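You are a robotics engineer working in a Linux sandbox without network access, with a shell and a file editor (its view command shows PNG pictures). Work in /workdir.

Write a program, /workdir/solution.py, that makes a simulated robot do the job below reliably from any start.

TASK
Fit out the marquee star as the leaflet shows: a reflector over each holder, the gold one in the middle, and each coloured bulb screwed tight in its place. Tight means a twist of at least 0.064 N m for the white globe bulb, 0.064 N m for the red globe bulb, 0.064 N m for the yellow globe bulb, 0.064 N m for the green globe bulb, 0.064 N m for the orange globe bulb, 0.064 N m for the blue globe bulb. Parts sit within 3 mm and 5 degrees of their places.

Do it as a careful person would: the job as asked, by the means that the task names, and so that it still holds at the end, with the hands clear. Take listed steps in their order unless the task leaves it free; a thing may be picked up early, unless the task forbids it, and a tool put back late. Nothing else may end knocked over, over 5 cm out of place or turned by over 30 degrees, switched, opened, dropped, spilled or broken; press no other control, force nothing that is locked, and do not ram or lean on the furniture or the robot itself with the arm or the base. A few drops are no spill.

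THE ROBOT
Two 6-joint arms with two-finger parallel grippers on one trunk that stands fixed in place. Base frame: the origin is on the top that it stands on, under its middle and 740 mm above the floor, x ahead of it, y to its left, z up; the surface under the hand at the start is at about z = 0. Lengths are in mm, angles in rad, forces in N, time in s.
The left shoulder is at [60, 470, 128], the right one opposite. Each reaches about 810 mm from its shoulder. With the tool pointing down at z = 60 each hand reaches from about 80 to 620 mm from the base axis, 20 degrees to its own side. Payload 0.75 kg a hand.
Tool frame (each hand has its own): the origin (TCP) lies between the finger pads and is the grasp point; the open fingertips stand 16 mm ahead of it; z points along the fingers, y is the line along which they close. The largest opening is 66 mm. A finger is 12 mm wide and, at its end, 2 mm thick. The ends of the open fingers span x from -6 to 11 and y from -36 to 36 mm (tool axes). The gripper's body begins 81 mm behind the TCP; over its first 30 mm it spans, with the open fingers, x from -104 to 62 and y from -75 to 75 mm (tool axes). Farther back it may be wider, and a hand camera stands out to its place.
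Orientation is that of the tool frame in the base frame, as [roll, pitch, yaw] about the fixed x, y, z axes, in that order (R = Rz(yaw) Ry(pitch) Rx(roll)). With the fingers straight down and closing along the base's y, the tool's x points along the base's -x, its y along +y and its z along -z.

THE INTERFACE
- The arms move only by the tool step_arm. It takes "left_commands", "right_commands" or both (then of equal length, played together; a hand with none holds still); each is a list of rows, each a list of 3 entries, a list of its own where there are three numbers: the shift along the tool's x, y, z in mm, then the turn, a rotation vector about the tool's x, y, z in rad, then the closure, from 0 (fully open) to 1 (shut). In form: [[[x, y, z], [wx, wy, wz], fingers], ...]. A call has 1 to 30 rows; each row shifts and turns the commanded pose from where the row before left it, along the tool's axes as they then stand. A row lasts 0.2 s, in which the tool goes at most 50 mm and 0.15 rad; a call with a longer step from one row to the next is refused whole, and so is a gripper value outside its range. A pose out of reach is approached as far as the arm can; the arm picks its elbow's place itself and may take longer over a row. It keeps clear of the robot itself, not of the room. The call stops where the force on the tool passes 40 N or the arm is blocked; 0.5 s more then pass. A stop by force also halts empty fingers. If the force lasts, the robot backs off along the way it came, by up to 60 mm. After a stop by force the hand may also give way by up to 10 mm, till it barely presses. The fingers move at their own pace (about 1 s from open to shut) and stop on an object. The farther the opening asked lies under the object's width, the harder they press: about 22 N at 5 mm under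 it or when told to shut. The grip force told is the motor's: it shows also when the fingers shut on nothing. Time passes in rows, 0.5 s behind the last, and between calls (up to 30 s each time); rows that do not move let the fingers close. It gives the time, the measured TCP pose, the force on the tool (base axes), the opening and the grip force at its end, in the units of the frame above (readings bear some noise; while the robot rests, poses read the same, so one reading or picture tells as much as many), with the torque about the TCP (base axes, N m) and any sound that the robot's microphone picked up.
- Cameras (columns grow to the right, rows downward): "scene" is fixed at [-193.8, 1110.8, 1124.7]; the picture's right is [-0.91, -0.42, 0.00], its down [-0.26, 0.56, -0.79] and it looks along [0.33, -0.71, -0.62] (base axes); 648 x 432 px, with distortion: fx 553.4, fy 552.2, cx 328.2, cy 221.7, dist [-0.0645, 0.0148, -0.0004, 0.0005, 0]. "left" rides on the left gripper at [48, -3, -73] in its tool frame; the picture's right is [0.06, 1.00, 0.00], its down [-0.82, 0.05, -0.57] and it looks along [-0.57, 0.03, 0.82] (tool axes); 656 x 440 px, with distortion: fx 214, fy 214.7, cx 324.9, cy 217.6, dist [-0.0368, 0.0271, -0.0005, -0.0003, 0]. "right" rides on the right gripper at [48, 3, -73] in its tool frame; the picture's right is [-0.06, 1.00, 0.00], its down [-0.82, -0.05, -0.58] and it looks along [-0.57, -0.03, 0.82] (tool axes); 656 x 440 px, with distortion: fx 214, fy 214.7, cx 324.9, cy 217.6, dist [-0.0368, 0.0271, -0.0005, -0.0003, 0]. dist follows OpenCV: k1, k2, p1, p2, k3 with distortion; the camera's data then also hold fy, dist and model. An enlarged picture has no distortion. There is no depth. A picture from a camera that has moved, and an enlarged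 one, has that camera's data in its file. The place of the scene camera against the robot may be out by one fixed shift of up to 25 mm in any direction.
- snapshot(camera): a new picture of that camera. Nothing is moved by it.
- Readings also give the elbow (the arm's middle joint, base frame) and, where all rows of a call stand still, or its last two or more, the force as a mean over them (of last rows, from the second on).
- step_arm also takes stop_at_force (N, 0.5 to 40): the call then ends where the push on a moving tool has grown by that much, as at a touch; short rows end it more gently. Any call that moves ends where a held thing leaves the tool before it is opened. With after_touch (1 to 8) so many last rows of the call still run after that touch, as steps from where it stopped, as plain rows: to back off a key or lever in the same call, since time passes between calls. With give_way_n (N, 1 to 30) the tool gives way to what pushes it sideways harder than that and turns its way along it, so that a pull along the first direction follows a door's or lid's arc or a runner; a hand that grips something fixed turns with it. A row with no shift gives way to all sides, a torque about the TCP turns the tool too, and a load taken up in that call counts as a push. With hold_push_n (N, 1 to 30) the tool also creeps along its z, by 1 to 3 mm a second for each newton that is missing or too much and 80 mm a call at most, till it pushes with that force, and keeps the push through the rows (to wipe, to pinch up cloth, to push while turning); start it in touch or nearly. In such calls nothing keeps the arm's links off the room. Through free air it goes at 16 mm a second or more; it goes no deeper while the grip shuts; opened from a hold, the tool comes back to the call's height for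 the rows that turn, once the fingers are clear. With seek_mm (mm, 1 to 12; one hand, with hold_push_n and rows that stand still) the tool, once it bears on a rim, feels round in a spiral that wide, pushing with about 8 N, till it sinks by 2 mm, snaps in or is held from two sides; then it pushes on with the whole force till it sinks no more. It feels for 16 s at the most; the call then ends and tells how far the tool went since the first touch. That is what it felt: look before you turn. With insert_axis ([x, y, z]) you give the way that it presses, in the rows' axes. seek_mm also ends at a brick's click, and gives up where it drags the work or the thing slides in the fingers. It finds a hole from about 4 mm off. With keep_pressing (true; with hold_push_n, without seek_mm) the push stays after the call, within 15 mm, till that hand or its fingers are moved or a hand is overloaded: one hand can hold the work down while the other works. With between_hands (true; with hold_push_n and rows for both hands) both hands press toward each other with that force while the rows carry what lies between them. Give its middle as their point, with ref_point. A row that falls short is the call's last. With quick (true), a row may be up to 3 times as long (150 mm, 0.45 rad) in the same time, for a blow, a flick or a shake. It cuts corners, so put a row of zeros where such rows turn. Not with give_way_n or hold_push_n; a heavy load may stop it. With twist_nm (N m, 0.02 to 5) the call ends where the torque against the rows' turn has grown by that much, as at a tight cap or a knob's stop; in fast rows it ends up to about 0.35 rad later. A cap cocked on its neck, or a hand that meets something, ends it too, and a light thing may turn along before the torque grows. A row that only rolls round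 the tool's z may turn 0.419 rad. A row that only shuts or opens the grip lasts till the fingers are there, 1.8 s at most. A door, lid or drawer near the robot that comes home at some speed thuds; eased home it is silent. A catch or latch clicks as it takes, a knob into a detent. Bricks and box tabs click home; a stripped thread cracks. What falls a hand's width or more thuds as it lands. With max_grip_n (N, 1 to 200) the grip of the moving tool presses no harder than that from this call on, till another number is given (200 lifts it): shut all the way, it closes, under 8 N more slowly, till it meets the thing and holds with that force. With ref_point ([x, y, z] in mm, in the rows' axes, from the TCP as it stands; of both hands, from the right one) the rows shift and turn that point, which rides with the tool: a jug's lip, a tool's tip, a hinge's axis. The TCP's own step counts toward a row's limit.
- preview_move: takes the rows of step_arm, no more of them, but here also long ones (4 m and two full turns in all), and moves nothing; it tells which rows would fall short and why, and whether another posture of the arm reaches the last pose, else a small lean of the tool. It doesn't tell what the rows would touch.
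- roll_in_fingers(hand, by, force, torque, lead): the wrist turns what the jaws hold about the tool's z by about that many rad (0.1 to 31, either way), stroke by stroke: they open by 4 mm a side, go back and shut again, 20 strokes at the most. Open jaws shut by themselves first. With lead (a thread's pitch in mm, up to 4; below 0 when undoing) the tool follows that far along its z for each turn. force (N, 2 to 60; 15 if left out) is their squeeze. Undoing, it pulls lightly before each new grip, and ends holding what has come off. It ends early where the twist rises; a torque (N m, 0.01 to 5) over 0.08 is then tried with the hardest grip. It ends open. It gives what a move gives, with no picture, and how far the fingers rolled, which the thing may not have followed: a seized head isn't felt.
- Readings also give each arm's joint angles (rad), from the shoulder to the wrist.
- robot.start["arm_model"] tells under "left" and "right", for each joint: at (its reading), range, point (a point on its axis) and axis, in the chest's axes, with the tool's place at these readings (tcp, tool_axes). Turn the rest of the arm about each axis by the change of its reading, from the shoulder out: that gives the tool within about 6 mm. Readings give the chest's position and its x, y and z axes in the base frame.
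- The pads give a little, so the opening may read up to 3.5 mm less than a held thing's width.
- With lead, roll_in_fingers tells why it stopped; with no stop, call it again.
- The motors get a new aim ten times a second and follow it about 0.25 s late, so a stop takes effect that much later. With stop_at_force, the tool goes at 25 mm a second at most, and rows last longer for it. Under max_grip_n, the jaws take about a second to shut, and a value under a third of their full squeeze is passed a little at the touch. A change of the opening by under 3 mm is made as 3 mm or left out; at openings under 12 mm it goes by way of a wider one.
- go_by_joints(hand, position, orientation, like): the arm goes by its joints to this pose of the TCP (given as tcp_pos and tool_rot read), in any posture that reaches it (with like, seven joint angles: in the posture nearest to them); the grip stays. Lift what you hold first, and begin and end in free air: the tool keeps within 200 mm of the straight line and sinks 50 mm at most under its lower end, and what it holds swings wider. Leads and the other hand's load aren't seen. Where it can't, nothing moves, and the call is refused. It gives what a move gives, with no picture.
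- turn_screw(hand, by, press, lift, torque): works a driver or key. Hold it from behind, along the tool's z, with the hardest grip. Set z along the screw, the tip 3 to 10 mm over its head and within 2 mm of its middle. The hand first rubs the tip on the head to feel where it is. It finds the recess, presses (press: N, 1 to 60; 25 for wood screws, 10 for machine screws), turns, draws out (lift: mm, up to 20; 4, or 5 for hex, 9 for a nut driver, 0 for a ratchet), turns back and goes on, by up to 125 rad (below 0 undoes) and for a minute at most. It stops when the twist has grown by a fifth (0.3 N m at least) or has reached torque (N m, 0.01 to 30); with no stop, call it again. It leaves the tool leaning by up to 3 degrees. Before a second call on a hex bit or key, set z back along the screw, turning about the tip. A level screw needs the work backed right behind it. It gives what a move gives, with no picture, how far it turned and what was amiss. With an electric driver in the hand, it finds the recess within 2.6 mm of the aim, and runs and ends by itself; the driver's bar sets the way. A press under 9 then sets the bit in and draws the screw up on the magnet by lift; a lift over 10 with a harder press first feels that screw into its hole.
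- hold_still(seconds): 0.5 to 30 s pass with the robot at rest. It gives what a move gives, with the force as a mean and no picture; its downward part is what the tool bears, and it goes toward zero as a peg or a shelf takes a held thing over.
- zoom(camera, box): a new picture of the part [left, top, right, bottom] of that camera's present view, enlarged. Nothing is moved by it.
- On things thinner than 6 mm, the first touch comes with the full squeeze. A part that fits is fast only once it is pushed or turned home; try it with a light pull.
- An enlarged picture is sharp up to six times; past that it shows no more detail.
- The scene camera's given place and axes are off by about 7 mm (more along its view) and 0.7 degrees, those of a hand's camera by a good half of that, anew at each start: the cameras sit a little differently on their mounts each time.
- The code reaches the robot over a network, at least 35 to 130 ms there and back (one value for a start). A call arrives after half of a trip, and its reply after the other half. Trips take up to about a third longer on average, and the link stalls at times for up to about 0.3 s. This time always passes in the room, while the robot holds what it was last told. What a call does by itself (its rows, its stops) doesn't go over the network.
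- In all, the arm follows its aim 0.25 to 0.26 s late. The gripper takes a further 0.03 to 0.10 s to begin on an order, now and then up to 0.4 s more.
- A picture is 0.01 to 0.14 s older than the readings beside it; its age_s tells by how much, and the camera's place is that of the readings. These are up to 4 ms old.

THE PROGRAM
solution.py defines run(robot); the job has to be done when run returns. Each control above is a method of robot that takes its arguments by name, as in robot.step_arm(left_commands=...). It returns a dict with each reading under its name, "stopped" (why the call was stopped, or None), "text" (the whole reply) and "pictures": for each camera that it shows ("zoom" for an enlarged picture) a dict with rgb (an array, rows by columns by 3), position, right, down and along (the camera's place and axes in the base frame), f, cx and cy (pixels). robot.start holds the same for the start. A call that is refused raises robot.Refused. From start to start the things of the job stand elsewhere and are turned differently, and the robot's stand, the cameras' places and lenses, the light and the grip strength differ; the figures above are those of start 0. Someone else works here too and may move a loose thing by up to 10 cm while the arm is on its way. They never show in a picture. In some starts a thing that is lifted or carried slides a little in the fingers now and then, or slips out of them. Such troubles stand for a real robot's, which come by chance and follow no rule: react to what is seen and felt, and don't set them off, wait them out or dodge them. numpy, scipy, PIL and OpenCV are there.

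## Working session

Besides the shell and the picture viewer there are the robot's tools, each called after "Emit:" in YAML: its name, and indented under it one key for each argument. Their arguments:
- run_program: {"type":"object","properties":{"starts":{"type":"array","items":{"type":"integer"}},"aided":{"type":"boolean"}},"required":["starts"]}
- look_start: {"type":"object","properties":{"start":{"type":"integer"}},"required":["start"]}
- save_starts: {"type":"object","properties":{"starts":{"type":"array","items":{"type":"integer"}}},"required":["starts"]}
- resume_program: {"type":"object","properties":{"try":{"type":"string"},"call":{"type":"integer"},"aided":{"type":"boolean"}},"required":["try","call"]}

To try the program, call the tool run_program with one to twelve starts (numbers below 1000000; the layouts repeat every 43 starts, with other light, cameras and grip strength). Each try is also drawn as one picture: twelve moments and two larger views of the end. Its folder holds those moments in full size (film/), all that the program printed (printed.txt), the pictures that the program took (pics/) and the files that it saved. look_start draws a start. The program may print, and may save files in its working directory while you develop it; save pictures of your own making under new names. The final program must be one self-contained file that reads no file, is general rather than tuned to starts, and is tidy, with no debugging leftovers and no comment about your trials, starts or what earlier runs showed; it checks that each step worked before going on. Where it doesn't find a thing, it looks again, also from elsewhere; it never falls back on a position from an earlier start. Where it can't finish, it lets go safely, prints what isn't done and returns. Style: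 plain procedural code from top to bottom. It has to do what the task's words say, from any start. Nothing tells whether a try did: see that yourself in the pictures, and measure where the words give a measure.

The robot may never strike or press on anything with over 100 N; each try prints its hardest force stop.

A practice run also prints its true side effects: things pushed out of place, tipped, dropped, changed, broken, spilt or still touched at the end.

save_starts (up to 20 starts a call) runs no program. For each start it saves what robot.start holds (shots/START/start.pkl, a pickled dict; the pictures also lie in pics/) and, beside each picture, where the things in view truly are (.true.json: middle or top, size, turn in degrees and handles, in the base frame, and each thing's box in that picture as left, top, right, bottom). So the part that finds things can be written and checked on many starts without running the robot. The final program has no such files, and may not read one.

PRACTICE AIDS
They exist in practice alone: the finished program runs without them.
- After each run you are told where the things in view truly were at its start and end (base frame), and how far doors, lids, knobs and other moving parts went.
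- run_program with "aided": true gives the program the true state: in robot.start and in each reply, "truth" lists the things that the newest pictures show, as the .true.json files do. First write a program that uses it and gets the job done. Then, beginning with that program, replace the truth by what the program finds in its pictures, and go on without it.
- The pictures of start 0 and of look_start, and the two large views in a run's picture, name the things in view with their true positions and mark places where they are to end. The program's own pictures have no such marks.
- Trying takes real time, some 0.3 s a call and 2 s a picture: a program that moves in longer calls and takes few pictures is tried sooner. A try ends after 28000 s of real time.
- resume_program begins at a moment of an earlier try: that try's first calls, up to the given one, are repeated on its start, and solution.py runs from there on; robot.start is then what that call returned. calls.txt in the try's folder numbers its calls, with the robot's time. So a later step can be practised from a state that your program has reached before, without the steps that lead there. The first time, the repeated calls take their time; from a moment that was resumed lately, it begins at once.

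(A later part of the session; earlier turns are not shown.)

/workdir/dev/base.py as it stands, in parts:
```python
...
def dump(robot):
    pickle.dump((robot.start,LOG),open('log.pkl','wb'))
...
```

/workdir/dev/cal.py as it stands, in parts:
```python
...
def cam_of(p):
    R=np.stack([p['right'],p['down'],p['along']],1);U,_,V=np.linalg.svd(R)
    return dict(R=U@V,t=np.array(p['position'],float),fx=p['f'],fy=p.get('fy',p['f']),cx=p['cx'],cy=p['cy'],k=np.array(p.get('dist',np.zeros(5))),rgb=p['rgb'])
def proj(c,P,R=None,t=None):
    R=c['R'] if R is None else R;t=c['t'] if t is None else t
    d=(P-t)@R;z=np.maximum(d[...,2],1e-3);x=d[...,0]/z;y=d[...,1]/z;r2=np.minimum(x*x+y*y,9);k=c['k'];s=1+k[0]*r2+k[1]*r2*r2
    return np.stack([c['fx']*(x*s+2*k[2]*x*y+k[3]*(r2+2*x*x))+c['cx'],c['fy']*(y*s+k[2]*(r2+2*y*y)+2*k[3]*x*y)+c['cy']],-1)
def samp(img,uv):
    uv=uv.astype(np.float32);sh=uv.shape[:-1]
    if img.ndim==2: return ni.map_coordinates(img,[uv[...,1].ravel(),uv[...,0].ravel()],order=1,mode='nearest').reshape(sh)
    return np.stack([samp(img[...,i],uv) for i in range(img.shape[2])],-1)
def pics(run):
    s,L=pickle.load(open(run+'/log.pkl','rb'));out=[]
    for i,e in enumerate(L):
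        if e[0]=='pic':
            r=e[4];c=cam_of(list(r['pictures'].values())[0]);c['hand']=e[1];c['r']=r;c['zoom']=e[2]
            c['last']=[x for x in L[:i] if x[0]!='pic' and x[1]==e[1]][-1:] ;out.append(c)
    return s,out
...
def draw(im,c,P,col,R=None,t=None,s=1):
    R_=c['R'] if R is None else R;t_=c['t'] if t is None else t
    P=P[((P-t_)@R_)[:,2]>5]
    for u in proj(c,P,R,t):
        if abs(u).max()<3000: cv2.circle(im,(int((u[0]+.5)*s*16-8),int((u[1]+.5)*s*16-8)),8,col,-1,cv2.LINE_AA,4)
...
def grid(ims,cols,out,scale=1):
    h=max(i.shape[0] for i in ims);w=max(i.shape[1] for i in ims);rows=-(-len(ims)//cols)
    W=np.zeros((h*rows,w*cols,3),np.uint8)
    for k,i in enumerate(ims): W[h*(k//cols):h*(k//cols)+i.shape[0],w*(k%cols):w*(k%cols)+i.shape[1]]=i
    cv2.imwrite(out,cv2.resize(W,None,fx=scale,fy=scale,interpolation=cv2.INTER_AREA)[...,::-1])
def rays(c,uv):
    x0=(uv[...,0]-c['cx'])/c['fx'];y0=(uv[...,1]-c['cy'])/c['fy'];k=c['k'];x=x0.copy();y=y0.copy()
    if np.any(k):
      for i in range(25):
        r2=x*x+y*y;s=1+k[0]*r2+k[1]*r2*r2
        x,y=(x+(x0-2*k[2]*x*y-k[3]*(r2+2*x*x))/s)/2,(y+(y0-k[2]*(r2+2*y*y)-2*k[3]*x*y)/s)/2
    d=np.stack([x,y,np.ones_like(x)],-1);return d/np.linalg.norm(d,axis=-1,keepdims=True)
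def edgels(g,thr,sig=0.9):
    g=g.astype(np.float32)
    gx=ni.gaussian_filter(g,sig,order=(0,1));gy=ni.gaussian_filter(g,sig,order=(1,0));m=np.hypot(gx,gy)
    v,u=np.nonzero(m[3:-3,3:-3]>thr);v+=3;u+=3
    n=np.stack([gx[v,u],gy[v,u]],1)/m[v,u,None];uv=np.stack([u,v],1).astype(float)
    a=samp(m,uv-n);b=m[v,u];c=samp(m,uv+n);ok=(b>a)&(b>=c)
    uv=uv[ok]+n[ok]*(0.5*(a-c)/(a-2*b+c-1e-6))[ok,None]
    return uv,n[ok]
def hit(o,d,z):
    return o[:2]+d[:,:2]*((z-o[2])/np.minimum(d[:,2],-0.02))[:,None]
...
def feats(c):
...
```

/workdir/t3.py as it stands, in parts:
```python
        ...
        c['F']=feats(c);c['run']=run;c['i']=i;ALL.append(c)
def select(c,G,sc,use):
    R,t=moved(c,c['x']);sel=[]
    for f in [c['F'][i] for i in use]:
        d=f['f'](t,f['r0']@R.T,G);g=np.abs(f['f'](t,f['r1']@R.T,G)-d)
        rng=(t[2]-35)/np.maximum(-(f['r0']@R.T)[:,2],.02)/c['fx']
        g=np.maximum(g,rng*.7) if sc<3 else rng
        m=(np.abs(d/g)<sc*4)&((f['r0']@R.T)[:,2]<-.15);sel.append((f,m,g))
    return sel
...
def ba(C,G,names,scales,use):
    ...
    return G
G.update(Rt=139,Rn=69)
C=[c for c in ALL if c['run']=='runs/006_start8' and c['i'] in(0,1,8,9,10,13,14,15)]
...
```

View /workdir/pics/m.png

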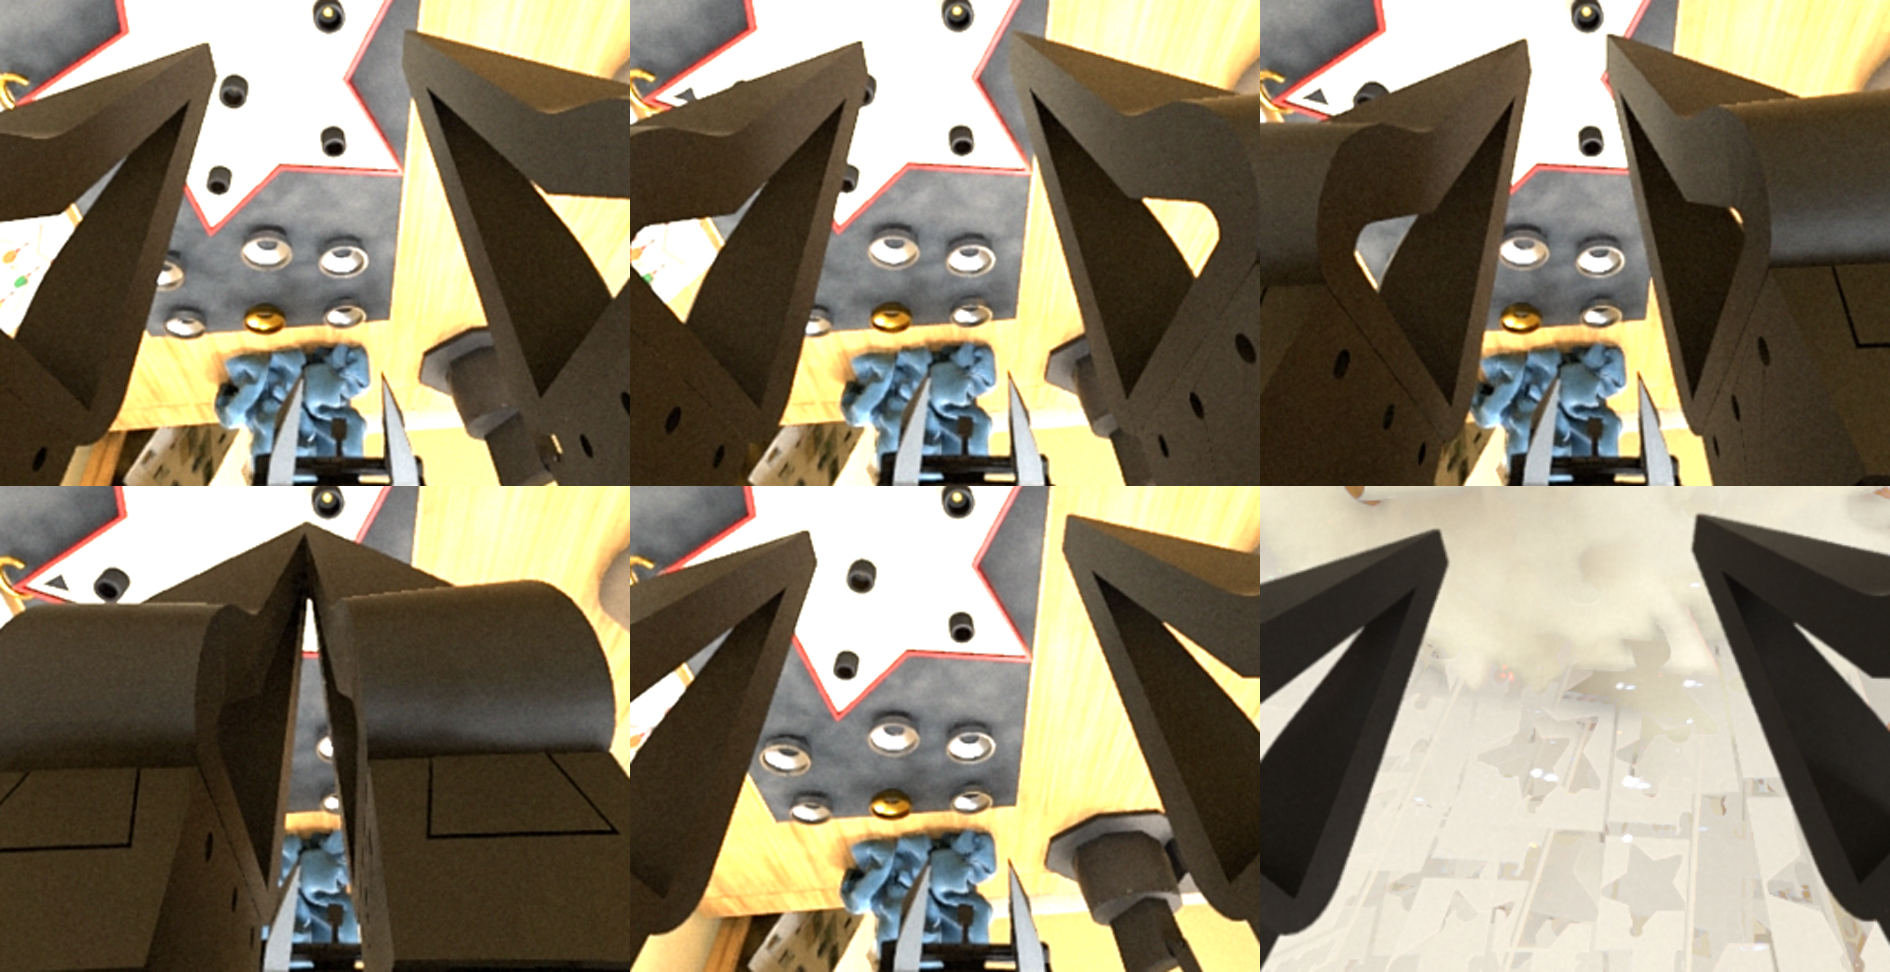

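```bash
cd /workdir; cat > t5.py <<'E'
sys=__import__('sys');sys.path.insert(0,'dev')
from cal import *
def mount(st,h):
    c=cam_of(st['pictures'][h]);R=Rot.from_euler('xyz',st[h+'_tool_rot']).as_matrix()
    return R.T@c['R'],R.T@(c['t']-st[h+'_tcp_pos'])
S=[pickle.load(open(f'shots/{s}/start.pkl','rb')) for s in range(30)]
for s in range(0,10):
  for h in ('right',):
    R,t=mount(S[s],h);p=S[s]['pictures'][h];print(s,h,t,Rot.from_matrix(R).as_euler('xyz',degrees=True),p['f'],p['cx'],p['cy'],p['dist']*100,p['rgb'].shape,S[s]['pictures']['scene']['f'],S[s]['pictures']['scene']['rgb'].shape)
print(set((s['pictures'][h]['rgb'].shape,round(s['pictures'][h]['f']/10)) for s in S for h in('left','right')))
print(np.std([mount(s,'left')[1] for s in S],0),np.std([mount(s,'right')[1] for s in S],0))
for s in (0,6): print(S[s]['arm_model']['right']['point'][1],S[s]['chest position'])
st,P=pics('runs/007_start8');Rm,tm=mount(st,'right')
# model: per finger, points: tip+ , tip-, far point of top edge, far point of lower edge  (y for opening 66)
def segs(M,w):
    out=[]
    for s in(1,-1):
        Q=M.copy();Q[:,1]=s*(Q[:,1]-(66-w)/2);out+=[(Q[0],Q[2]),(Q[0],Q[1]),(Q[1],Q[3])]
    return out
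def measure(c,g,R,t,M,w,L):
    obs=[]
    for k,(a,b) in enumerate(segs(M,w)):
        f=np.linspace(.25,.75,5) if k%3==1 else np.linspace(.08,1,14)
        X=a+(b-a)*f[:,None];u=proj(c,X,R,t);d=proj(c,X+(b-a)*.01,R,t)-u;d/=np.linalg.norm(d,axis=1,keepdims=True);n=np.stack([-d[:,1],d[:,0]],1)
        n*=[1,-1,-1][k%3]*(-1 if k<3 else 1)*(1)
        o=np.arange(-L,L+.01,.25);pr=ni.gaussian_filter1d(samp(g,u[:,None]+o[None,:,None]*n[:,None]),3,order=1,axis=1)
        i=pr[:,1:-1].argmax(1)+1;j=np.arange(len(i));A,B,C=pr[j,i-1],pr[j,i],pr[j,i+1]
        off=o[i]+.25*np.clip(.5*(A-C)/(A-2*B+C-1e-9),-1,1)
        for q in np.nonzero(B>1.2)[0]: obs.append((k,f[q],u[q]+n[q]*off[q],n[q]))
    return obs
def resid(c,R,t,M,w,obs):
    sg=segs(M,w);X=np.array([sg[k][0]+(sg[k][1]-sg[k][0])*f for k,f,_,_ in obs])
    return ((proj(c,X,R,t)-np.array([o[2] for o in obs]))*np.array([o[3] for o in obs])).sum(1)
M=np.array([[6,34.5,16],[-6,33,16],[12,43,-10],[-17,33.5,-30.]])
W=[49.9,37.9,19.9,None,66]
C=[(c,w) for c,w in zip(P[-5:],W) if w]
c=dict(P[-1]);c['rgb']=np.max([c['rgb'] for c in pics('runs/006_start8')[1] if c['hand']=='right' and not c['zoom']],0);C.append((c,66))
def mv(x): return Rot.from_rotvec(np.radians(x[3:6])).as_matrix()@Rm,tm+x[:3]
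x=np.zeros(6)
for L in (10,6,4,2.5):
    O=[measure(c,c['rgb'].astype(np.float32).mean(2),*mv(x),M,w,L) for c,w in C]
    M0=M.copy()
    def res(v):
        m=v[6:].reshape(4,3)
        return np.concatenate([resid(c,*mv(v[:6]),m,w,o)/(L/10) for (c,w),o in zip(C,O)]+[v[:3]/.3*[1,.1,1],v[3:6]/.1*[.1,1,.1],(m[2:,2]-M0[2:,2])*10,(m-M0).ravel()/5])
    o=least_squares(res,np.r_[x,M.ravel()],loss='cauchy');x=o.x[:6];M=o.x[6:].reshape(4,3);print(L,x,M.ravel(),np.median(np.abs(o.fun))*L/10,[len(a) for a in O])
ims=[]
for (c,w),o in zip(C,O):
    im=cv2.resize(np.clip(c['rgb']*1.5,0,255).astype(np.uint8),None,fx=2,fy=2)
    for a,b in segs(M,w): draw(im,c,a+(b-a)*np.linspace(0,1,12)[:,None],(255,0,0),*mv(x),s=2)
    for q in o: cv2.circle(im,(int(q[2][0]*2+1),int(q[2][1]*2+1)),1,(0,255,0))
    ims.append(im[300:700,380:940])
grid(ims,3,'pics/m.png')
X=[]
for s in S:
  for h in('left','right'):
    Rm,tm=mount(s,h);c=cam_of(s['pictures'][h]);x=np.zeros(6)
    for L in (12,8,4,2.5):
        ob=measure(c,c['rgb'].astype(np.float32).mean(2),*mv(x),M,66,L)
        o=least_squares(lambda v:np.r_[resid(c,*mv(v),M,66,ob)/(L/10),v[:3]/2.5,v[3:]/.3],x,loss='cauchy');x=o.x
    X.append(np.r_[x,np.median(np.abs(o.fun))*L/10,len(ob)])
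X=np.array(X);print(X[:10]);print(np.median(X[0::2],0),np.median(X[1::2],0),X.mean(0),X.std(0))
E
python3 t5.py
```

```text
0 right [ 48.86   3.43 -72.18] [-35.09  -0.06  93.44] 214.0 324.9 217.6 [-3.68  2.71 -0.05 -0.03  0.  ] (440, 656, 3) 553.4 (432, 648, 3)
1 right [ 47.34   2.23 -70.89] [-35.07   0.    93.36] 214.0 324.9 217.6 [-3.68  2.71 -0.05 -0.03  0.  ] (440, 656, 3) 424.7 (432, 648, 3)
2 right [ 48.71   2.5  -72.39] [-35.04  -0.02  93.31] 214.0 324.9 217.6 [-3.68  2.71 -0.05 -0.03  0.  ] (440, 656, 3) 553.4 (432, 648, 3)
3 right [ 48.6    3.34 -72.58] [-35.16  -0.14  93.4 ] 214.0 324.9 217.6 [-3.68  2.71 -0.05 -0.03  0.  ] (440, 656, 3) 553.4 (432, 648, 3)
4 right [ 47.96   2.12 -72.57] [-35.08  -0.08  93.19] 214.0 324.9 217.6 [-3.68  2.71 -0.05 -0.03  0.  ] (440, 656, 3) 553.4 (432, 648, 3)
5 right [ 47.05   3.69 -72.59] [-35.2    0.03  93.47] 214.0 324.9 217.6 [-3.68  2.71 -0.05 -0.03  0.  ] (440, 656, 3) 464.5 (432, 648, 3)
6 right [ 48.7    2.75 -72.69] [-35.11  -0.03  93.51] 214.0 324.9 217.6 [-3.68  2.71 -0.05 -0.03  0.  ] (440, 656, 3) 553.4 (432, 648, 3)
7 right [ 48.2    3.56 -72.2 ] [-35.14  -0.06  93.41] 214.0 324.9 217.6 [-3.68  2.71 -0.05 -0.03  0.  ] (440, 656, 3) 553.4 (432, 648, 3)
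8 right [ 48.46   1.63 -71.97] [-35.08   0.15  93.45] 214.0 324.9 217.6 [-3.68  2.71 -0.05 -0.03  0.  ] (440, 656, 3) 550.7 (432, 648, 3)
9 right [ 46.8    2.82 -72.3 ] [-35.1   -0.02  93.44] 214.0 324.9 217.6 [-3.68  2.71 -0.05 -0.03  0.  ] (440, 656, 3) 521.5 (432, 648, 3)
{((440, 656, 3), 21)}
[0.22 0.27 0.21] [0.72 0.76 0.53]
[60.0, -470.0, 0.0] [-0.1, 0.1, 127.8]
[60.0, -470.0, 0.0] [-0.0, 0.2, 127.8]
10 [ 0.01 -0.15  0.02 -3.27  0.    2.52] [  4.54  33.66  29.72  -5.23  33.51   8.59  30.88  -6.74 -10.   -19.89  34.77 -30.  ] 0.28197443437166925 [28, 25, 30, 29, 47]
6 [-0.   -0.6  -0.01 -2.85  0.    0.95] [  3.38  32.27  28.91  -6.78  34.25   2.13  40.71 -33.66 -10.   -18.61  35.69 -30.  ] 0.1740026062494313 [34, 30, 34, 32, 27]
4 [-0.01 -2.76 -0.01 -3.95 -0.    0.77] [  3.71  31.43  28.86  10.17  32.43  46.3   41.61 -33.88 -10.   -18.08  34.43 -30.  ] 0.13523355137770032 [36, 25, 28, 32, 25]
2.5 [-0.   -2.23 -0.   -3.55  0.    0.6 ] [  3.26  32.27  26.2    8.84  32.57  45.67  43.48 -35.37 -10.   -17.86  34.82 -30.  ] 0.11370819893101562 [23, 16, 22, 18, 13]
[[ -1.86  -2.44  -3.    -1.95   1.41   2.5    0.29  23.  ]
 [  0.49  -5.11   3.85  -4.07   0.05  -0.21   0.26  28.  ]
 [ -8.76   1.62   6.1   -0.34   6.69  -0.12   0.1   32.  ]
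 [ -4.23   2.06 -18.15  -0.11   7.65   1.9    0.09  24.  ]
 [ -6.44  -4.3    8.37  -2.46   2.17  -1.32   0.43  21.  ]
 [  1.7   -0.33   0.46   0.02   0.19   0.01   0.52  18.  ]
 [  0.83  -0.52  -2.13   0.12   0.18   0.2    0.92  23.  ]
 [  0.57  -3.76   7.52  -0.31   0.45   1.12   0.38  17.  ]
 [ -1.02  -4.34  -3.4   -3.02   0.27   1.67   0.22  23.  ]
 [ -9.1    0.96  -0.4   -0.28   6.84   0.22   0.1   29.  ]]
[-3.75 -0.76 -1.28 -0.43  0.88 -0.02  0.31 23.  ] [-3.49 -0.26  0.07 -0.16  0.82  0.01  0.16 24.5 ] [-3.27 -0.77 -0.21 -0.35  2.42 -0.09  0.27 24.18] [4.46 3.1  6.06 2.38 3.14 0.96 0.19 5.04]
```

View /workdir/pics/m.png

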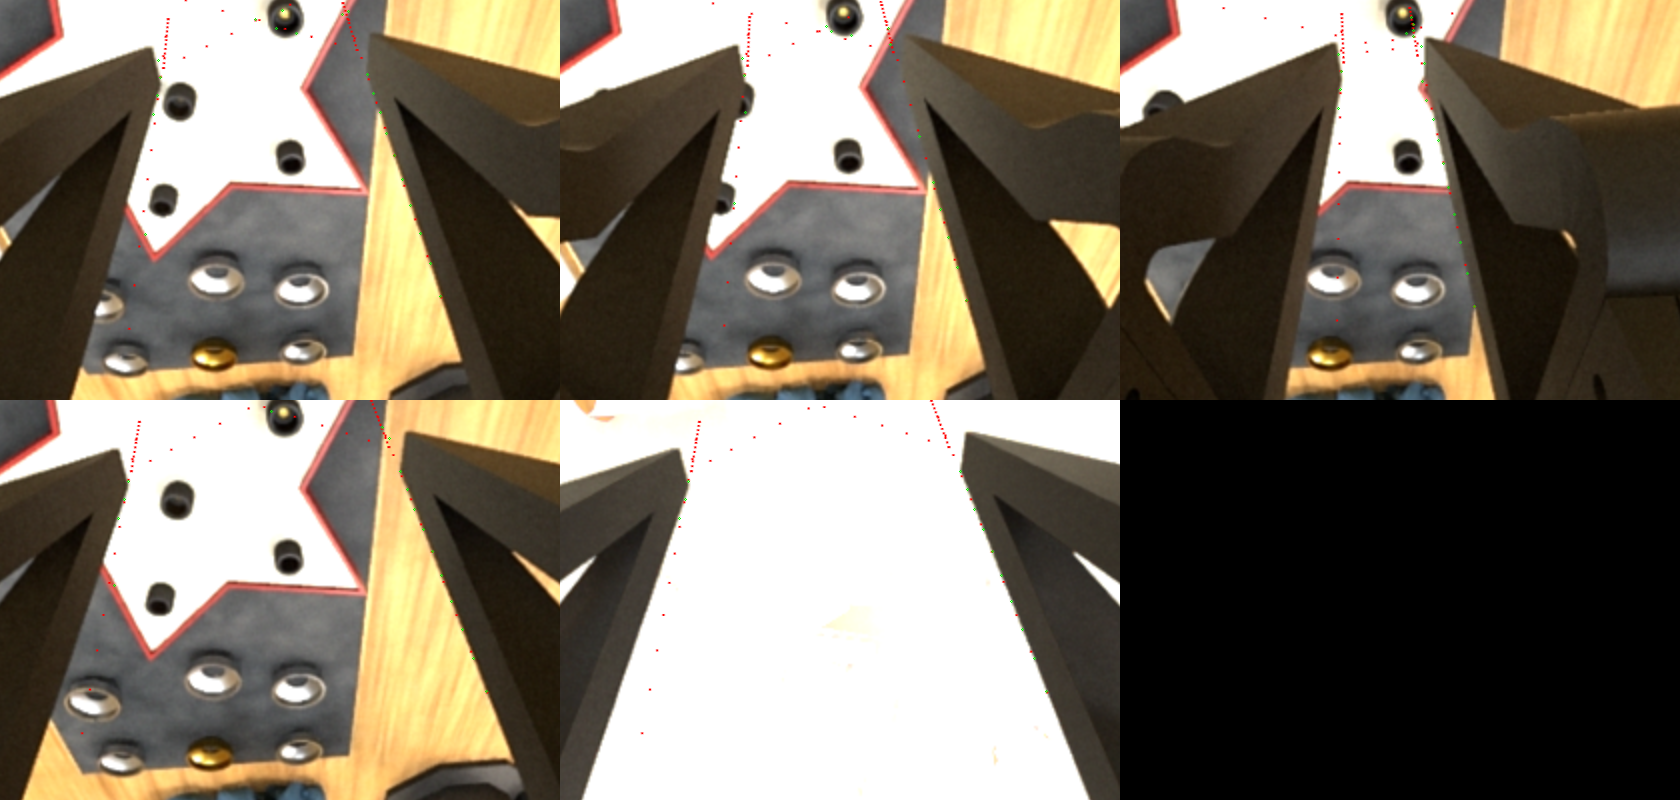

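```bash
cd /workdir; python3 - <<'E'
s=open('t5.py').read()
s=s.replace("n*=[1,-1,-1][k%3]*(-1 if k<3 else 1)*(1)","n*=np.sign(((u-proj(c,np.array([0,(w/2+1)*(1 if k<3 else -1),5.]),R,t))*n).sum(1))[:,None]")
s=s.replace("for s in range(0,10):","for s in range(0,0):")
s=s.replace("im[300:700,380:940]","im[300:620,380:940]")
open('t5.py','w').write(s)
E
python3 t5.py
```

```text
{((440, 656, 3), 21)}
[0.22 0.27 0.21] [0.72 0.76 0.53]
[60.0, -470.0, 0.0] [-0.1, 0.1, 127.8]
[60.0, -470.0, 0.0] [-0.0, 0.2, 127.8]
10 [ 0.01 -0.15  0.02 -3.27  0.    2.52] [  4.54  33.66  29.72  -5.23  33.51   8.59  30.88  -6.74 -10.   -19.89  34.77 -30.  ] 0.28197443437166925 [28, 25, 30, 29, 47]
6 [-0.   -1.01 -0.01 -2.89 -0.    0.58] [  5.91  32.55  35.34  -6.16  34.19   3.25  30.06  -6.41 -10.   -18.21  35.68 -30.  ] 0.15793716316581738 [35, 28, 31, 35, 27]
4 [ 0.02 -0.14  0.   -1.95  0.    0.35] [  5.56  32.31  38.98 -19.98  36.43 -35.71  26.9    7.51 -10.   -18.26  36.14 -30.  ] 0.1369050766807663 [38, 27, 34, 34, 27]
2.5 [-0.01 -1.4  -0.   -2.5  -0.   -0.35] [  7.01  32.07  37.82 -20.15  36.4  -37.26  27.46   3.07 -10.   -17.58  36.02 -30.  ] 0.057202527544953696 [34, 26, 28, 26, 23]
[[ -3.33  -6.78   2.62  -0.73   4.29  -2.48   0.09  51.  ]
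 [ -1.48  -1.36   2.47  -2.62  -0.37   0.13   0.08  24.  ]
 [ -3.96  -3.57   9.    -0.07   0.93  -3.83   0.14  48.  ]
 [  3.04   0.51 -20.6    0.96   1.31  -0.07   0.12  37.  ]
 [ -9.75  -0.16  -4.21   0.12   4.96   0.     0.07  40.  ]
 [  1.83   2.33  -4.25   2.08   0.64  -0.04   0.12  37.  ]
 [ -9.19  -1.17 -33.11  -0.04   4.95   0.15   0.06  38.  ]
 [  1.48  -5.84   0.97  -1.18   0.03   0.08   0.25  14.  ]
 [ -3.23  -3.73   3.53  -0.02   4.71  -1.17   0.11  51.  ]
 [ -5.56   0.87  -1.35  -0.17   4.45   0.01   0.08  45.  ]]
[-3.75 -1.37 -0.   -0.07  3.81 -0.03  0.09 41.5 ] [-3.21  0.11 -3.29 -0.04  3.72  0.01  0.09 42.  ] [-3.55 -0.91 -2.42 -0.05  2.39 -0.58  0.1  39.17] [3.12 3.2  8.9  1.53 2.38 1.88 0.04 9.46]
```

View /workdir/pics/m.png

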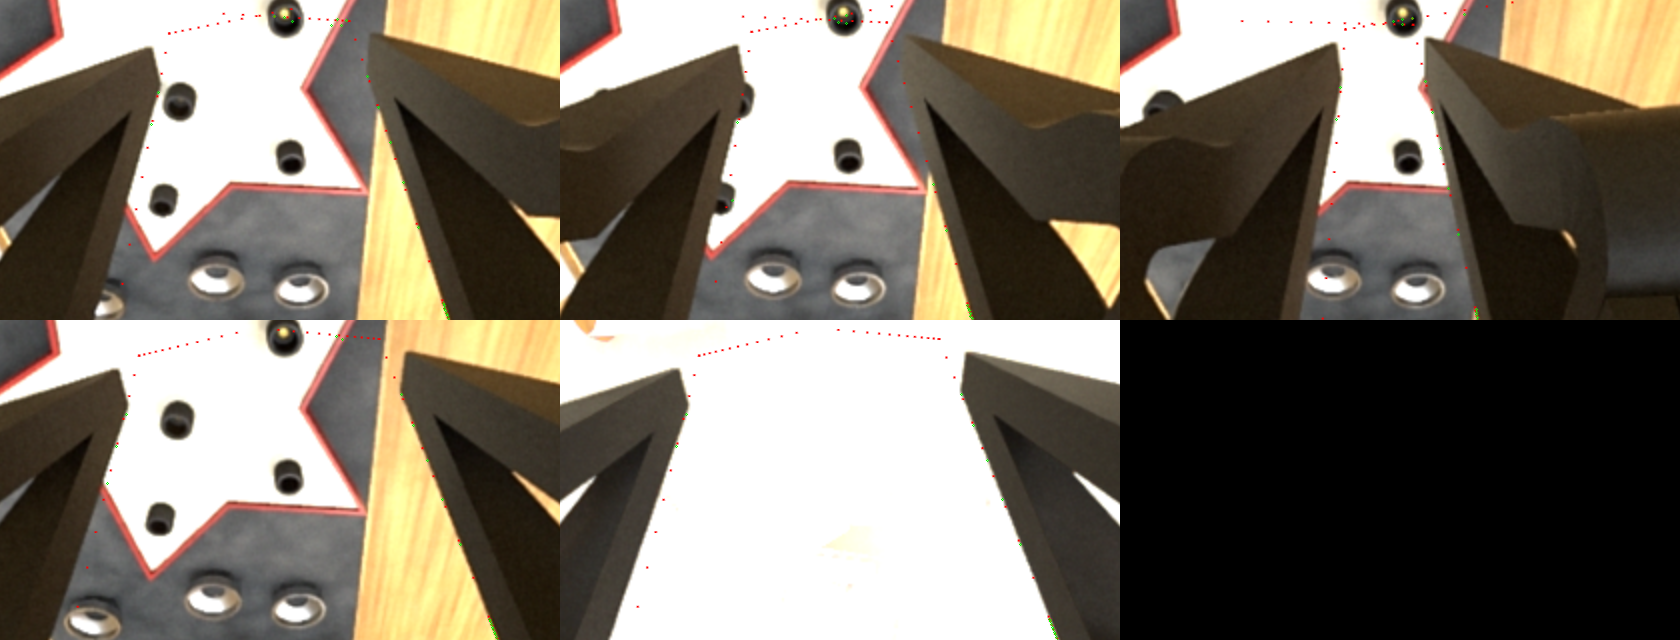

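```bash
cd /workdir; python3 - <<'E'
import sys;sys.path.insert(0,'dev')
from cal import *
st,P=pics('runs/007_start8')
c=cam_of(st['pictures']['right']);R=Rot.from_euler('xyz',st['right_tool_rot']).as_matrix();Rm,tm=R.T@c['R'],R.T@(c['t']-st['right_tcp_pos'])
M=np.array([[6,34.5,16],[-6,33,16],[12,43,-10],[-17,33.5,-30.]])
print(proj(c,M,Rm,tm),proj(c,M*[1,-1,1],Rm,tm))
for a,b in [((249,175),(393.5,166)),((254,192.5),(390.5,184)),((215,308),(443,308))]:
    d=rays(c,np.array([a,b],float))@Rm.T
    print([tm+x*(y-tm[1])/x[1] for x,y in zip(d,(-33,33))])
E
```

```text
[[403.38 178.24]
 [396.55 201.52]
 [455.42 193.54]
 [431.31 300.59]] [[251.2  186.78]
 [260.47 208.71]
 [201.53 207.14]
 [234.31 308.11]]
[array([ 12.78, -33.  ,  13.54]), array([ 7.24, 33.  , 27.55])]
[array([  4.22, -33.  ,  13.66]), array([-3.05, 33.  , 28.77])]
[array([ -5.42, -33.  , -37.2 ]), array([-11.08,  33.  , -36.37])]
```

```bash
cd /workdir; python3 - <<'E'
s=open('t5.py').read()
s=s.replace("M=np.array([[6,34.5,16],[-6,33,16],[12,43,-10],[-17,33.5,-30.]])","M=np.array([[10,33.5,20],[0.5,33,21],[18,43,-6],[-8,34,-30.]])")
s=s.replace("x=np.zeros(6)\nfor L in (10,6,4,2.5):","x=np.array([0,2.7,0,0,0,0.])\nfor L in (8,6,4,2.5,2.5):")
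s=s.replace("v[:3]/.3*[1,.1,1]","v[:3]/.3*[1,.01,1]")
s=s.replace("    for L in (12,8,4,2.5):\n","""    g=ni.gaussian_filter(np.log(c['rgb'].astype(np.float32).mean(2)+15),1.5)
    Xs=np.array([a+(b-a)*f for k,(a,b) in enumerate(segs(M,66)) for f in np.linspace(.1,.9,8)]);ins=np.sign(Xs[:,1:2])*[0,34,0]+[4,0,5]
    D=np.stack(np.meshgrid(*[np.arange(-10,10.1,1)]*3),-1).reshape(-1,1,3)
    u=proj(c,Xs-D,Rm,tm);n=u-proj(c,ins-D,Rm,tm);d=proj(c,Xs+np.repeat([b-a for a,b in segs(M,66)],8,0)*.01-D,Rm,tm)-u;d=d[...,::-1]*[-1,1];d/=np.linalg.norm(d,axis=-1,keepdims=True);n=d*np.sign((d*n).sum(-1))[...,None]
    x[:3]=D[np.clip(samp(g,u+2*n)-samp(g,u-2*n),-.3,.4).sum(1).argmax(),0]
    for L in (4,2.5,2):\n""")
s=s.replace("v[:3]/2.5,v[3:]/.3]","v[:3]/5,v[3:]/.4]")
open('t5.py','w').write(s)
E
python3 t5.py
```

```text
{((440, 656, 3), 21)}
[0.22 0.27 0.21] [0.72 0.76 0.53]
[60.0, -470.0, 0.0] [-0.1, 0.1, 127.8]
[60.0, -470.0, 0.0] [-0.0, 0.2, 127.8]
8 [ 0.01  3.   -0.01  0.07  0.    0.03] [ 10.25  33.38  22.08   0.65  32.87  20.46  15.53  49.75  -6.   -16.38  37.44 -30.  ] 0.08994788609548367 [65, 59, 66, 66, 66]
6 [0.01 3.1  0.   0.12 0.   0.06] [ 10.33  33.31  22.13   0.43  32.98  20.82  15.55  46.65  -6.   -18.07  38.14 -30.  ] 0.08534414582310978 [66, 55, 65, 66, 66]
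4 [ 0.    3.13 -0.    0.13 -0.    0.06] [ 10.36  33.29  22.05   0.44  32.99  20.85  15.47  47.29  -6.   -18.27  38.22 -30.  ] 0.09171689898224729 [66, 53, 65, 66, 66]
2.5 [ 0.    3.12 -0.    0.13 -0.    0.06] [ 10.4   33.26  21.93   0.41  33.    20.89  15.45  47.36  -6.   -18.27  38.22 -30.  ] 0.08525616001264247 [65, 52, 65, 66, 66]
2.5 [-0.    3.12 -0.    0.13 -0.    0.06] [ 10.4   33.26  21.93   0.41  33.    20.89  15.45  47.35  -6.   -18.27  38.22 -30.  ] 0.08752708646450247 [65, 52, 65, 66, 66]
[[ 4.07 -2.81  6.46 -0.12 -0.4   0.18  0.09 59.  ]
 [-3.    3.78  5.54  0.07 -0.04  0.47  0.09 65.  ]
 [-0.45  1.69  3.45 -0.42  0.2   0.05  0.09 61.  ]
 [11.37 -1.21 -2.33 -0.48 -0.1  -0.25  0.08 57.  ]
 [-1.23  0.09  9.33  0.05  0.63  0.3   0.11 65.  ]
 [-1.92 -3.08  4.06  0.37  0.12  0.5   0.07 61.  ]
 [ 6.72 -2.29  7.81 -0.6  -0.21 -0.32  0.09 63.  ]
 [-6.57  0.47  9.05 -0.31 -0.19 -0.03  0.1  59.  ]
 [ 2.   -2.08 -1.54  0.14  0.27  0.19  0.1  66.  ]
 [ 1.35  1.27  3.71  0.03 -0.07  0.05  0.07 63.  ]]
[ 1.67 -0.41  5.98 -0.14  0.02 -0.14  0.09 63.  ] [ 0.94  0.05  3.97  0.05  0.02  0.06  0.08 63.  ] [ 1.51  0.11  4.72 -0.04 -0.02 -0.04  0.09 62.23] [3.57 2.85 4.17 0.31 0.22 0.32 0.02 3.2 ]
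```

View /workdir/pics/m.png

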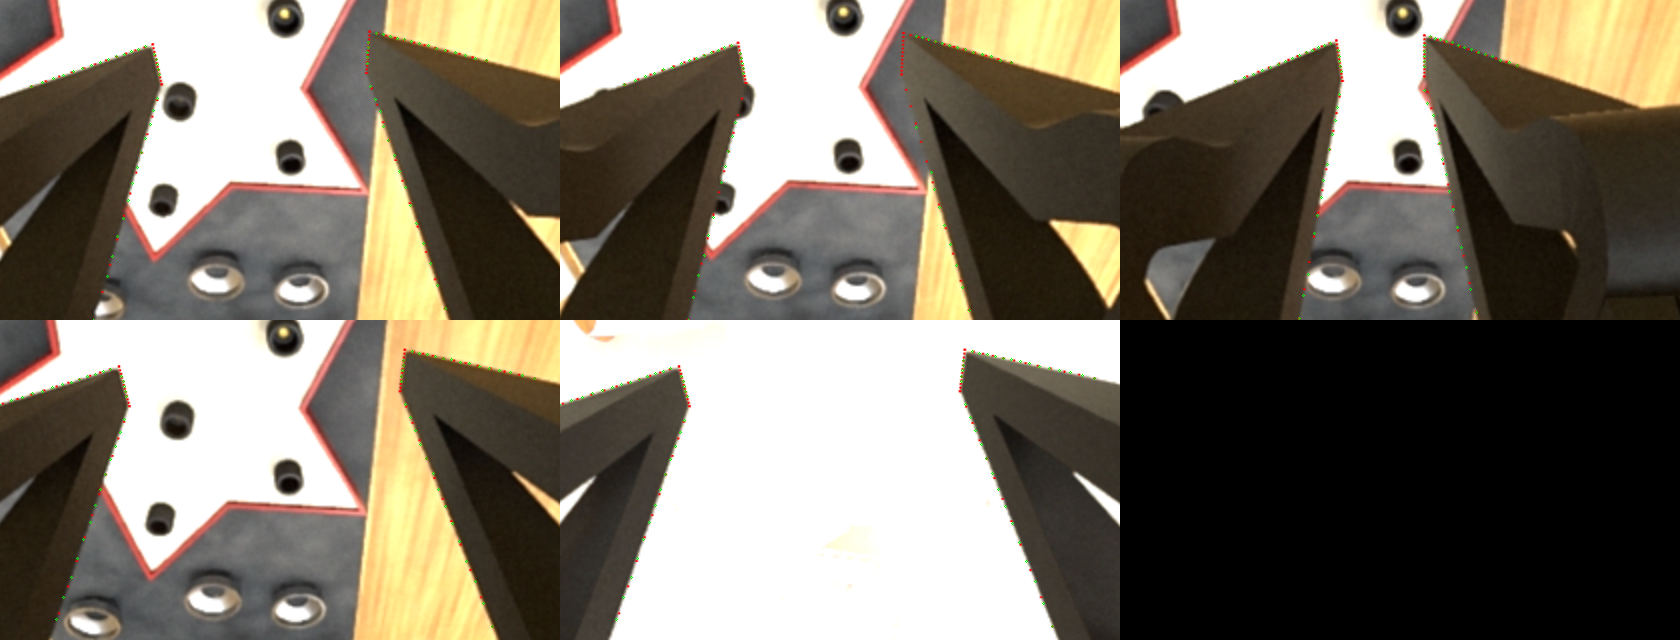

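```bash
cd /workdir; cat >> dev/cal.py <<'E'
def rack_d(o,d,G):
    a=hit(o,d,11.);b=hit(o,d,G['rz']);out=[]
    for y in(-262,-367):
        C=np.array([374,y]);h=np.array([G['rl'],G['rw']])
        out.append(np.maximum(np.minimum(a,b)-C-h,C-h-np.maximum(a,b)).max(1))
    return np.min(out,0)
def hole_d(o,d,G):
    C=np.array([[x,y] for x in(279,374,469) for y in(-262,-367)])
    return np.linalg.norm(hit(o,d,G['rz'])[:,None]-C,axis=-1).min(1)-G['hr']
def feats2(c):
    F=feats(c);F.append(dict(F[2],f=rack_d))
    im=c['rgb'].astype(np.float32);w=2.0 if c['fx']<300 else 3.5
    uv,n=edgels(im[...,0],7 if c['fx']<300 else 5)
    hi=samp(im,uv+w*n)+1;lo=samp(im,uv-w*n)+1
    m=(hi[:,0]>1.45*hi[:,2])&(hi[:,0]<1.6*hi[:,1])&(lo[:,0]<.75*hi[:,0])
    F.append(dict(uv=uv[m],r0=rays(c,uv[m]),r1=rays(c,uv[m]+n[m]),f=hole_d));return F
E
python3 - <<'E'
s=open('t3.py').read()
head=s[:s.index('ALL=[]')];mid=s[s.index('def select'):s.index('G.update')]
open('t6.py','w').write(head+mid+'''
ALL,G=pickle.load(open('all.pkl','rb'))
C=[c for c in ALL if np.abs(c['x'][:3]).max()<25 and 'rms' in c and not c['zoom']]
for c in C: c['F']=feats2(c)
G.update(rz=26.,rl=120.,rw=17.,hr=6.5)
G=ba(C,G,['Rn','Rt','Rh','c0','zf','zr','rh','bh0','bh1','rw','rl'],[4,3,2,1],[0,1,2,3])
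G=ba(C,G,['Rn','Rt','Rh','c0','c1','zf','zr','zt','rh','bh0','bh1','rw','rl','hr','rz'],[1.5,1,.5,.3],[0,1,2,3,4])
print(np.sum([[int(m.sum()) for f,m,g in select(c,G,.3,[0,1,2,3,4])] for c in C],0))
pickle.dump((C,G),open('all2.pkl','wb'))
''')
E
time python3 t6.py | cut -c1-260
```

```text
4 {'Rn': 73.4, 'Rt': 145.16, 'Rh': 81.08, 'c0': 352.46, 'zf': 36.94, 'zr': 41.07, 'rh': 9.71, 'bh0': 153.39, 'bh1': 361.35, 'rw': 16.94, 'rl': 124.9} 0.233
3 {'Rn': 73.5, 'Rt': 145.2, 'Rh': 81.16, 'c0': 352.34, 'zf': 36.98, 'zr': 41.04, 'rh': 9.67, 'bh0': 153.68, 'bh1': 362.19, 'rw': 16.93, 'rl': 125.18} 0.216
2 {'Rn': 73.71, 'Rt': 145.44, 'Rh': 81.38, 'c0': 352.17, 'zf': 37.02, 'zr': 41.03, 'rh': 9.7, 'bh0': 154.2, 'bh1': 363.74, 'rw': 16.86, 'rl': 124.6} 0.198
1 {'Rn': 73.78, 'Rt': 145.56, 'Rh': 81.47, 'c0': 352.15, 'zf': 37.05, 'zr': 41.0, 'rh': 9.71, 'bh0': 154.37, 'bh1': 364.23, 'rw': 16.79, 'rl': 124.69} 0.177
1.5 {'Rn': 73.92, 'Rt': 145.84, 'Rh': 81.68, 'c0': 352.39, 'c1': -47.46, 'zf': 36.29, 'zr': 40.13, 'zt': 51.03, 'rh': 9.76, 'bh0': 153.99, 'bh1': 363.57, 'rw': 16.85, 'rl': 124.47, 'hr': 8.06, 'rz': 25.69} 0.184
1 {'Rn': 74.0, 'Rt': 145.97, 'Rh': 81.77, 'c0': 352.39, 'c1': -47.33, 'zf': 36.25, 'zr': 40.06, 'zt': 50.97, 'rh': 9.77, 'bh0': 154.09, 'bh1': 363.84, 'rw': 16.82, 'rl': 124.59, 'hr': 8.32, 'rz': 25.74} 0.174
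0.5 {'Rn': 74.02, 'Rt': 146.0, 'Rh': 81.8, 'c0': 352.39, 'c1': -47.32, 'zf': 36.25, 'zr': 40.07, 'zt': 50.96, 'rh': 9.78, 'bh0': 154.12, 'bh1': 363.89, 'rw': 16.76, 'rl': 124.66, 'hr': 8.41, 'rz': 25.88} 0.163
0.3 {'Rn': 74.02, 'Rt': 146.01, 'Rh': 81.81, 'c0': 352.38, 'c1': -47.32, 'zf': 36.29, 'zr': 40.1, 'zt': 50.97, 'rh': 9.78, 'bh0': 154.17, 'bh1': 363.98, 'rw': 16.7, 'rl': 124.65, 'hr': 8.66, 'rz': 26.03} 0.156
[38455 19986 15180  4411  1376]
real	0m21.200s
user	0m20.581s
sys	0m0.439s
```

```bash
cd /workdir; cat > t7.py <<'E'
sys=__import__('sys');sys.path.insert(0,'dev')
from cal import *
C,G=pickle.load(open('all2.pkl','rb'))
def fk(m,q):
    R=np.eye(3);t=np.zeros(3);ax=[];pt=[]
    for j in(0,1,3,4,5,6):
        a=np.array(m['axis'][j]);p=np.array(m['point'][j])+[0,0,128];ax.append(R@a);pt.append(R@p+t)
        r=Rot.from_rotvec(a/np.linalg.norm(a)*(q[j]-m['at'][j])).as_matrix();t=t+R@(p-r@p);R=R@r
    return R@(np.array(m['tcp'])+[0,0,128])+t,R@np.array(m['tool_axes']).T,np.array(ax),np.array(pt)
for run in ['runs/006_start8','runs/006_start2']:
  st,P=pics(run)
  for h in('left','right'):
    E=[];Mo=[]
    for c in P:
        if c['hand']!=h: continue
        r=c['last'][0][4];p=np.array(r[h+'_tcp_pos']);R=Rot.from_euler('xyz',r[h+'_tool_rot']).as_matrix()
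        p2,R2,_,_=fk(st['arm_model'][h],r[h+'_joint angles']);E.append(np.r_[p2-p,np.degrees(Rot.from_matrix(R2@R.T).as_rotvec())])
        Mo.append(np.r_[R.T@(c['t']-p),Rot.from_matrix(R.T@c['R']).as_euler('xyz',degrees=True)])
    print(run,h,'fk',np.mean(E,0),np.std(E,0),'\n   mount',np.median(Mo,0),np.std(Mo,0))
    m=st['arm_model'][h];pt=np.array(m['point']);print('   L',np.linalg.norm(pt[3]-pt[1]),np.linalg.norm(pt[5]-pt[3]),np.linalg.norm(m['tcp']-pt[5]),np.degrees(np.arctan2(np.hypot(*(pt[3]-pt[1])[:2]),pt[3,2])-m['at'][1]), np.degrees(np.arccos((pt[3]-pt[1])@(pt[5]-pt[3])/305.9/300.1)-m['at'][3]))
print(P[0]['r']['text'],P[0]['r']['taken'])
E
python3 t7.py
```

```text
runs/006_start8 left fk [-0.07 -0.2   0.11 -0.01 -0.01  0.  ] [0.29 0.22 0.3  0.06 0.06 0.07] 
   mount [ 47.81  -3.32 -73.65 -35.15   0.02  86.64] [0.34 0.31 0.84 0.17 0.07 0.09]
   L 305.8444702786042 300.0216658843158 199.81744168115054 11.215926029053396 -11.197515582149313
runs/006_start8 right fk [-0.11  0.08 -0.22 -0.02  0.03  0.04] [0.3  0.21 0.37 0.07 0.05 0.05] 
   mount [ 48.75   2.64 -72.31 -35.2    0.04  93.43] [0.86 0.54 0.45 0.1  0.08 0.15]
   L 305.8658039075307 299.99683331662015 199.7084625147367 11.22835904972084 -11.211483956308356
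runs/006_start2 left fk [ 0.07  0.04  0.1  -0.01  0.    0.  ] [0.36 0.3  0.49 0.07 0.06 0.04] 
   mount [ 47.91  -3.16 -73.72 -35.14  -0.02  86.55] [0.34 0.3  0.25 0.08 0.05 0.08]
   L 305.87025026962004 299.9995166662773 199.71564785965072 11.237493975133093 -11.213598509874625
runs/006_start2 right fk [0.03 0.09 0.04 0.01 0.   0.02] [0.29 0.24 0.35 0.05 0.04 0.06] 
   mount [ 48.58   3.49 -72.34 -35.08   0.03  93.35] [0.6  0.68 0.35 0.08 0.07 0.06]
   L 305.87222822610096 299.99994999999586 199.81744168115054 11.227183130712168 -11.225488936705284
taken 
```

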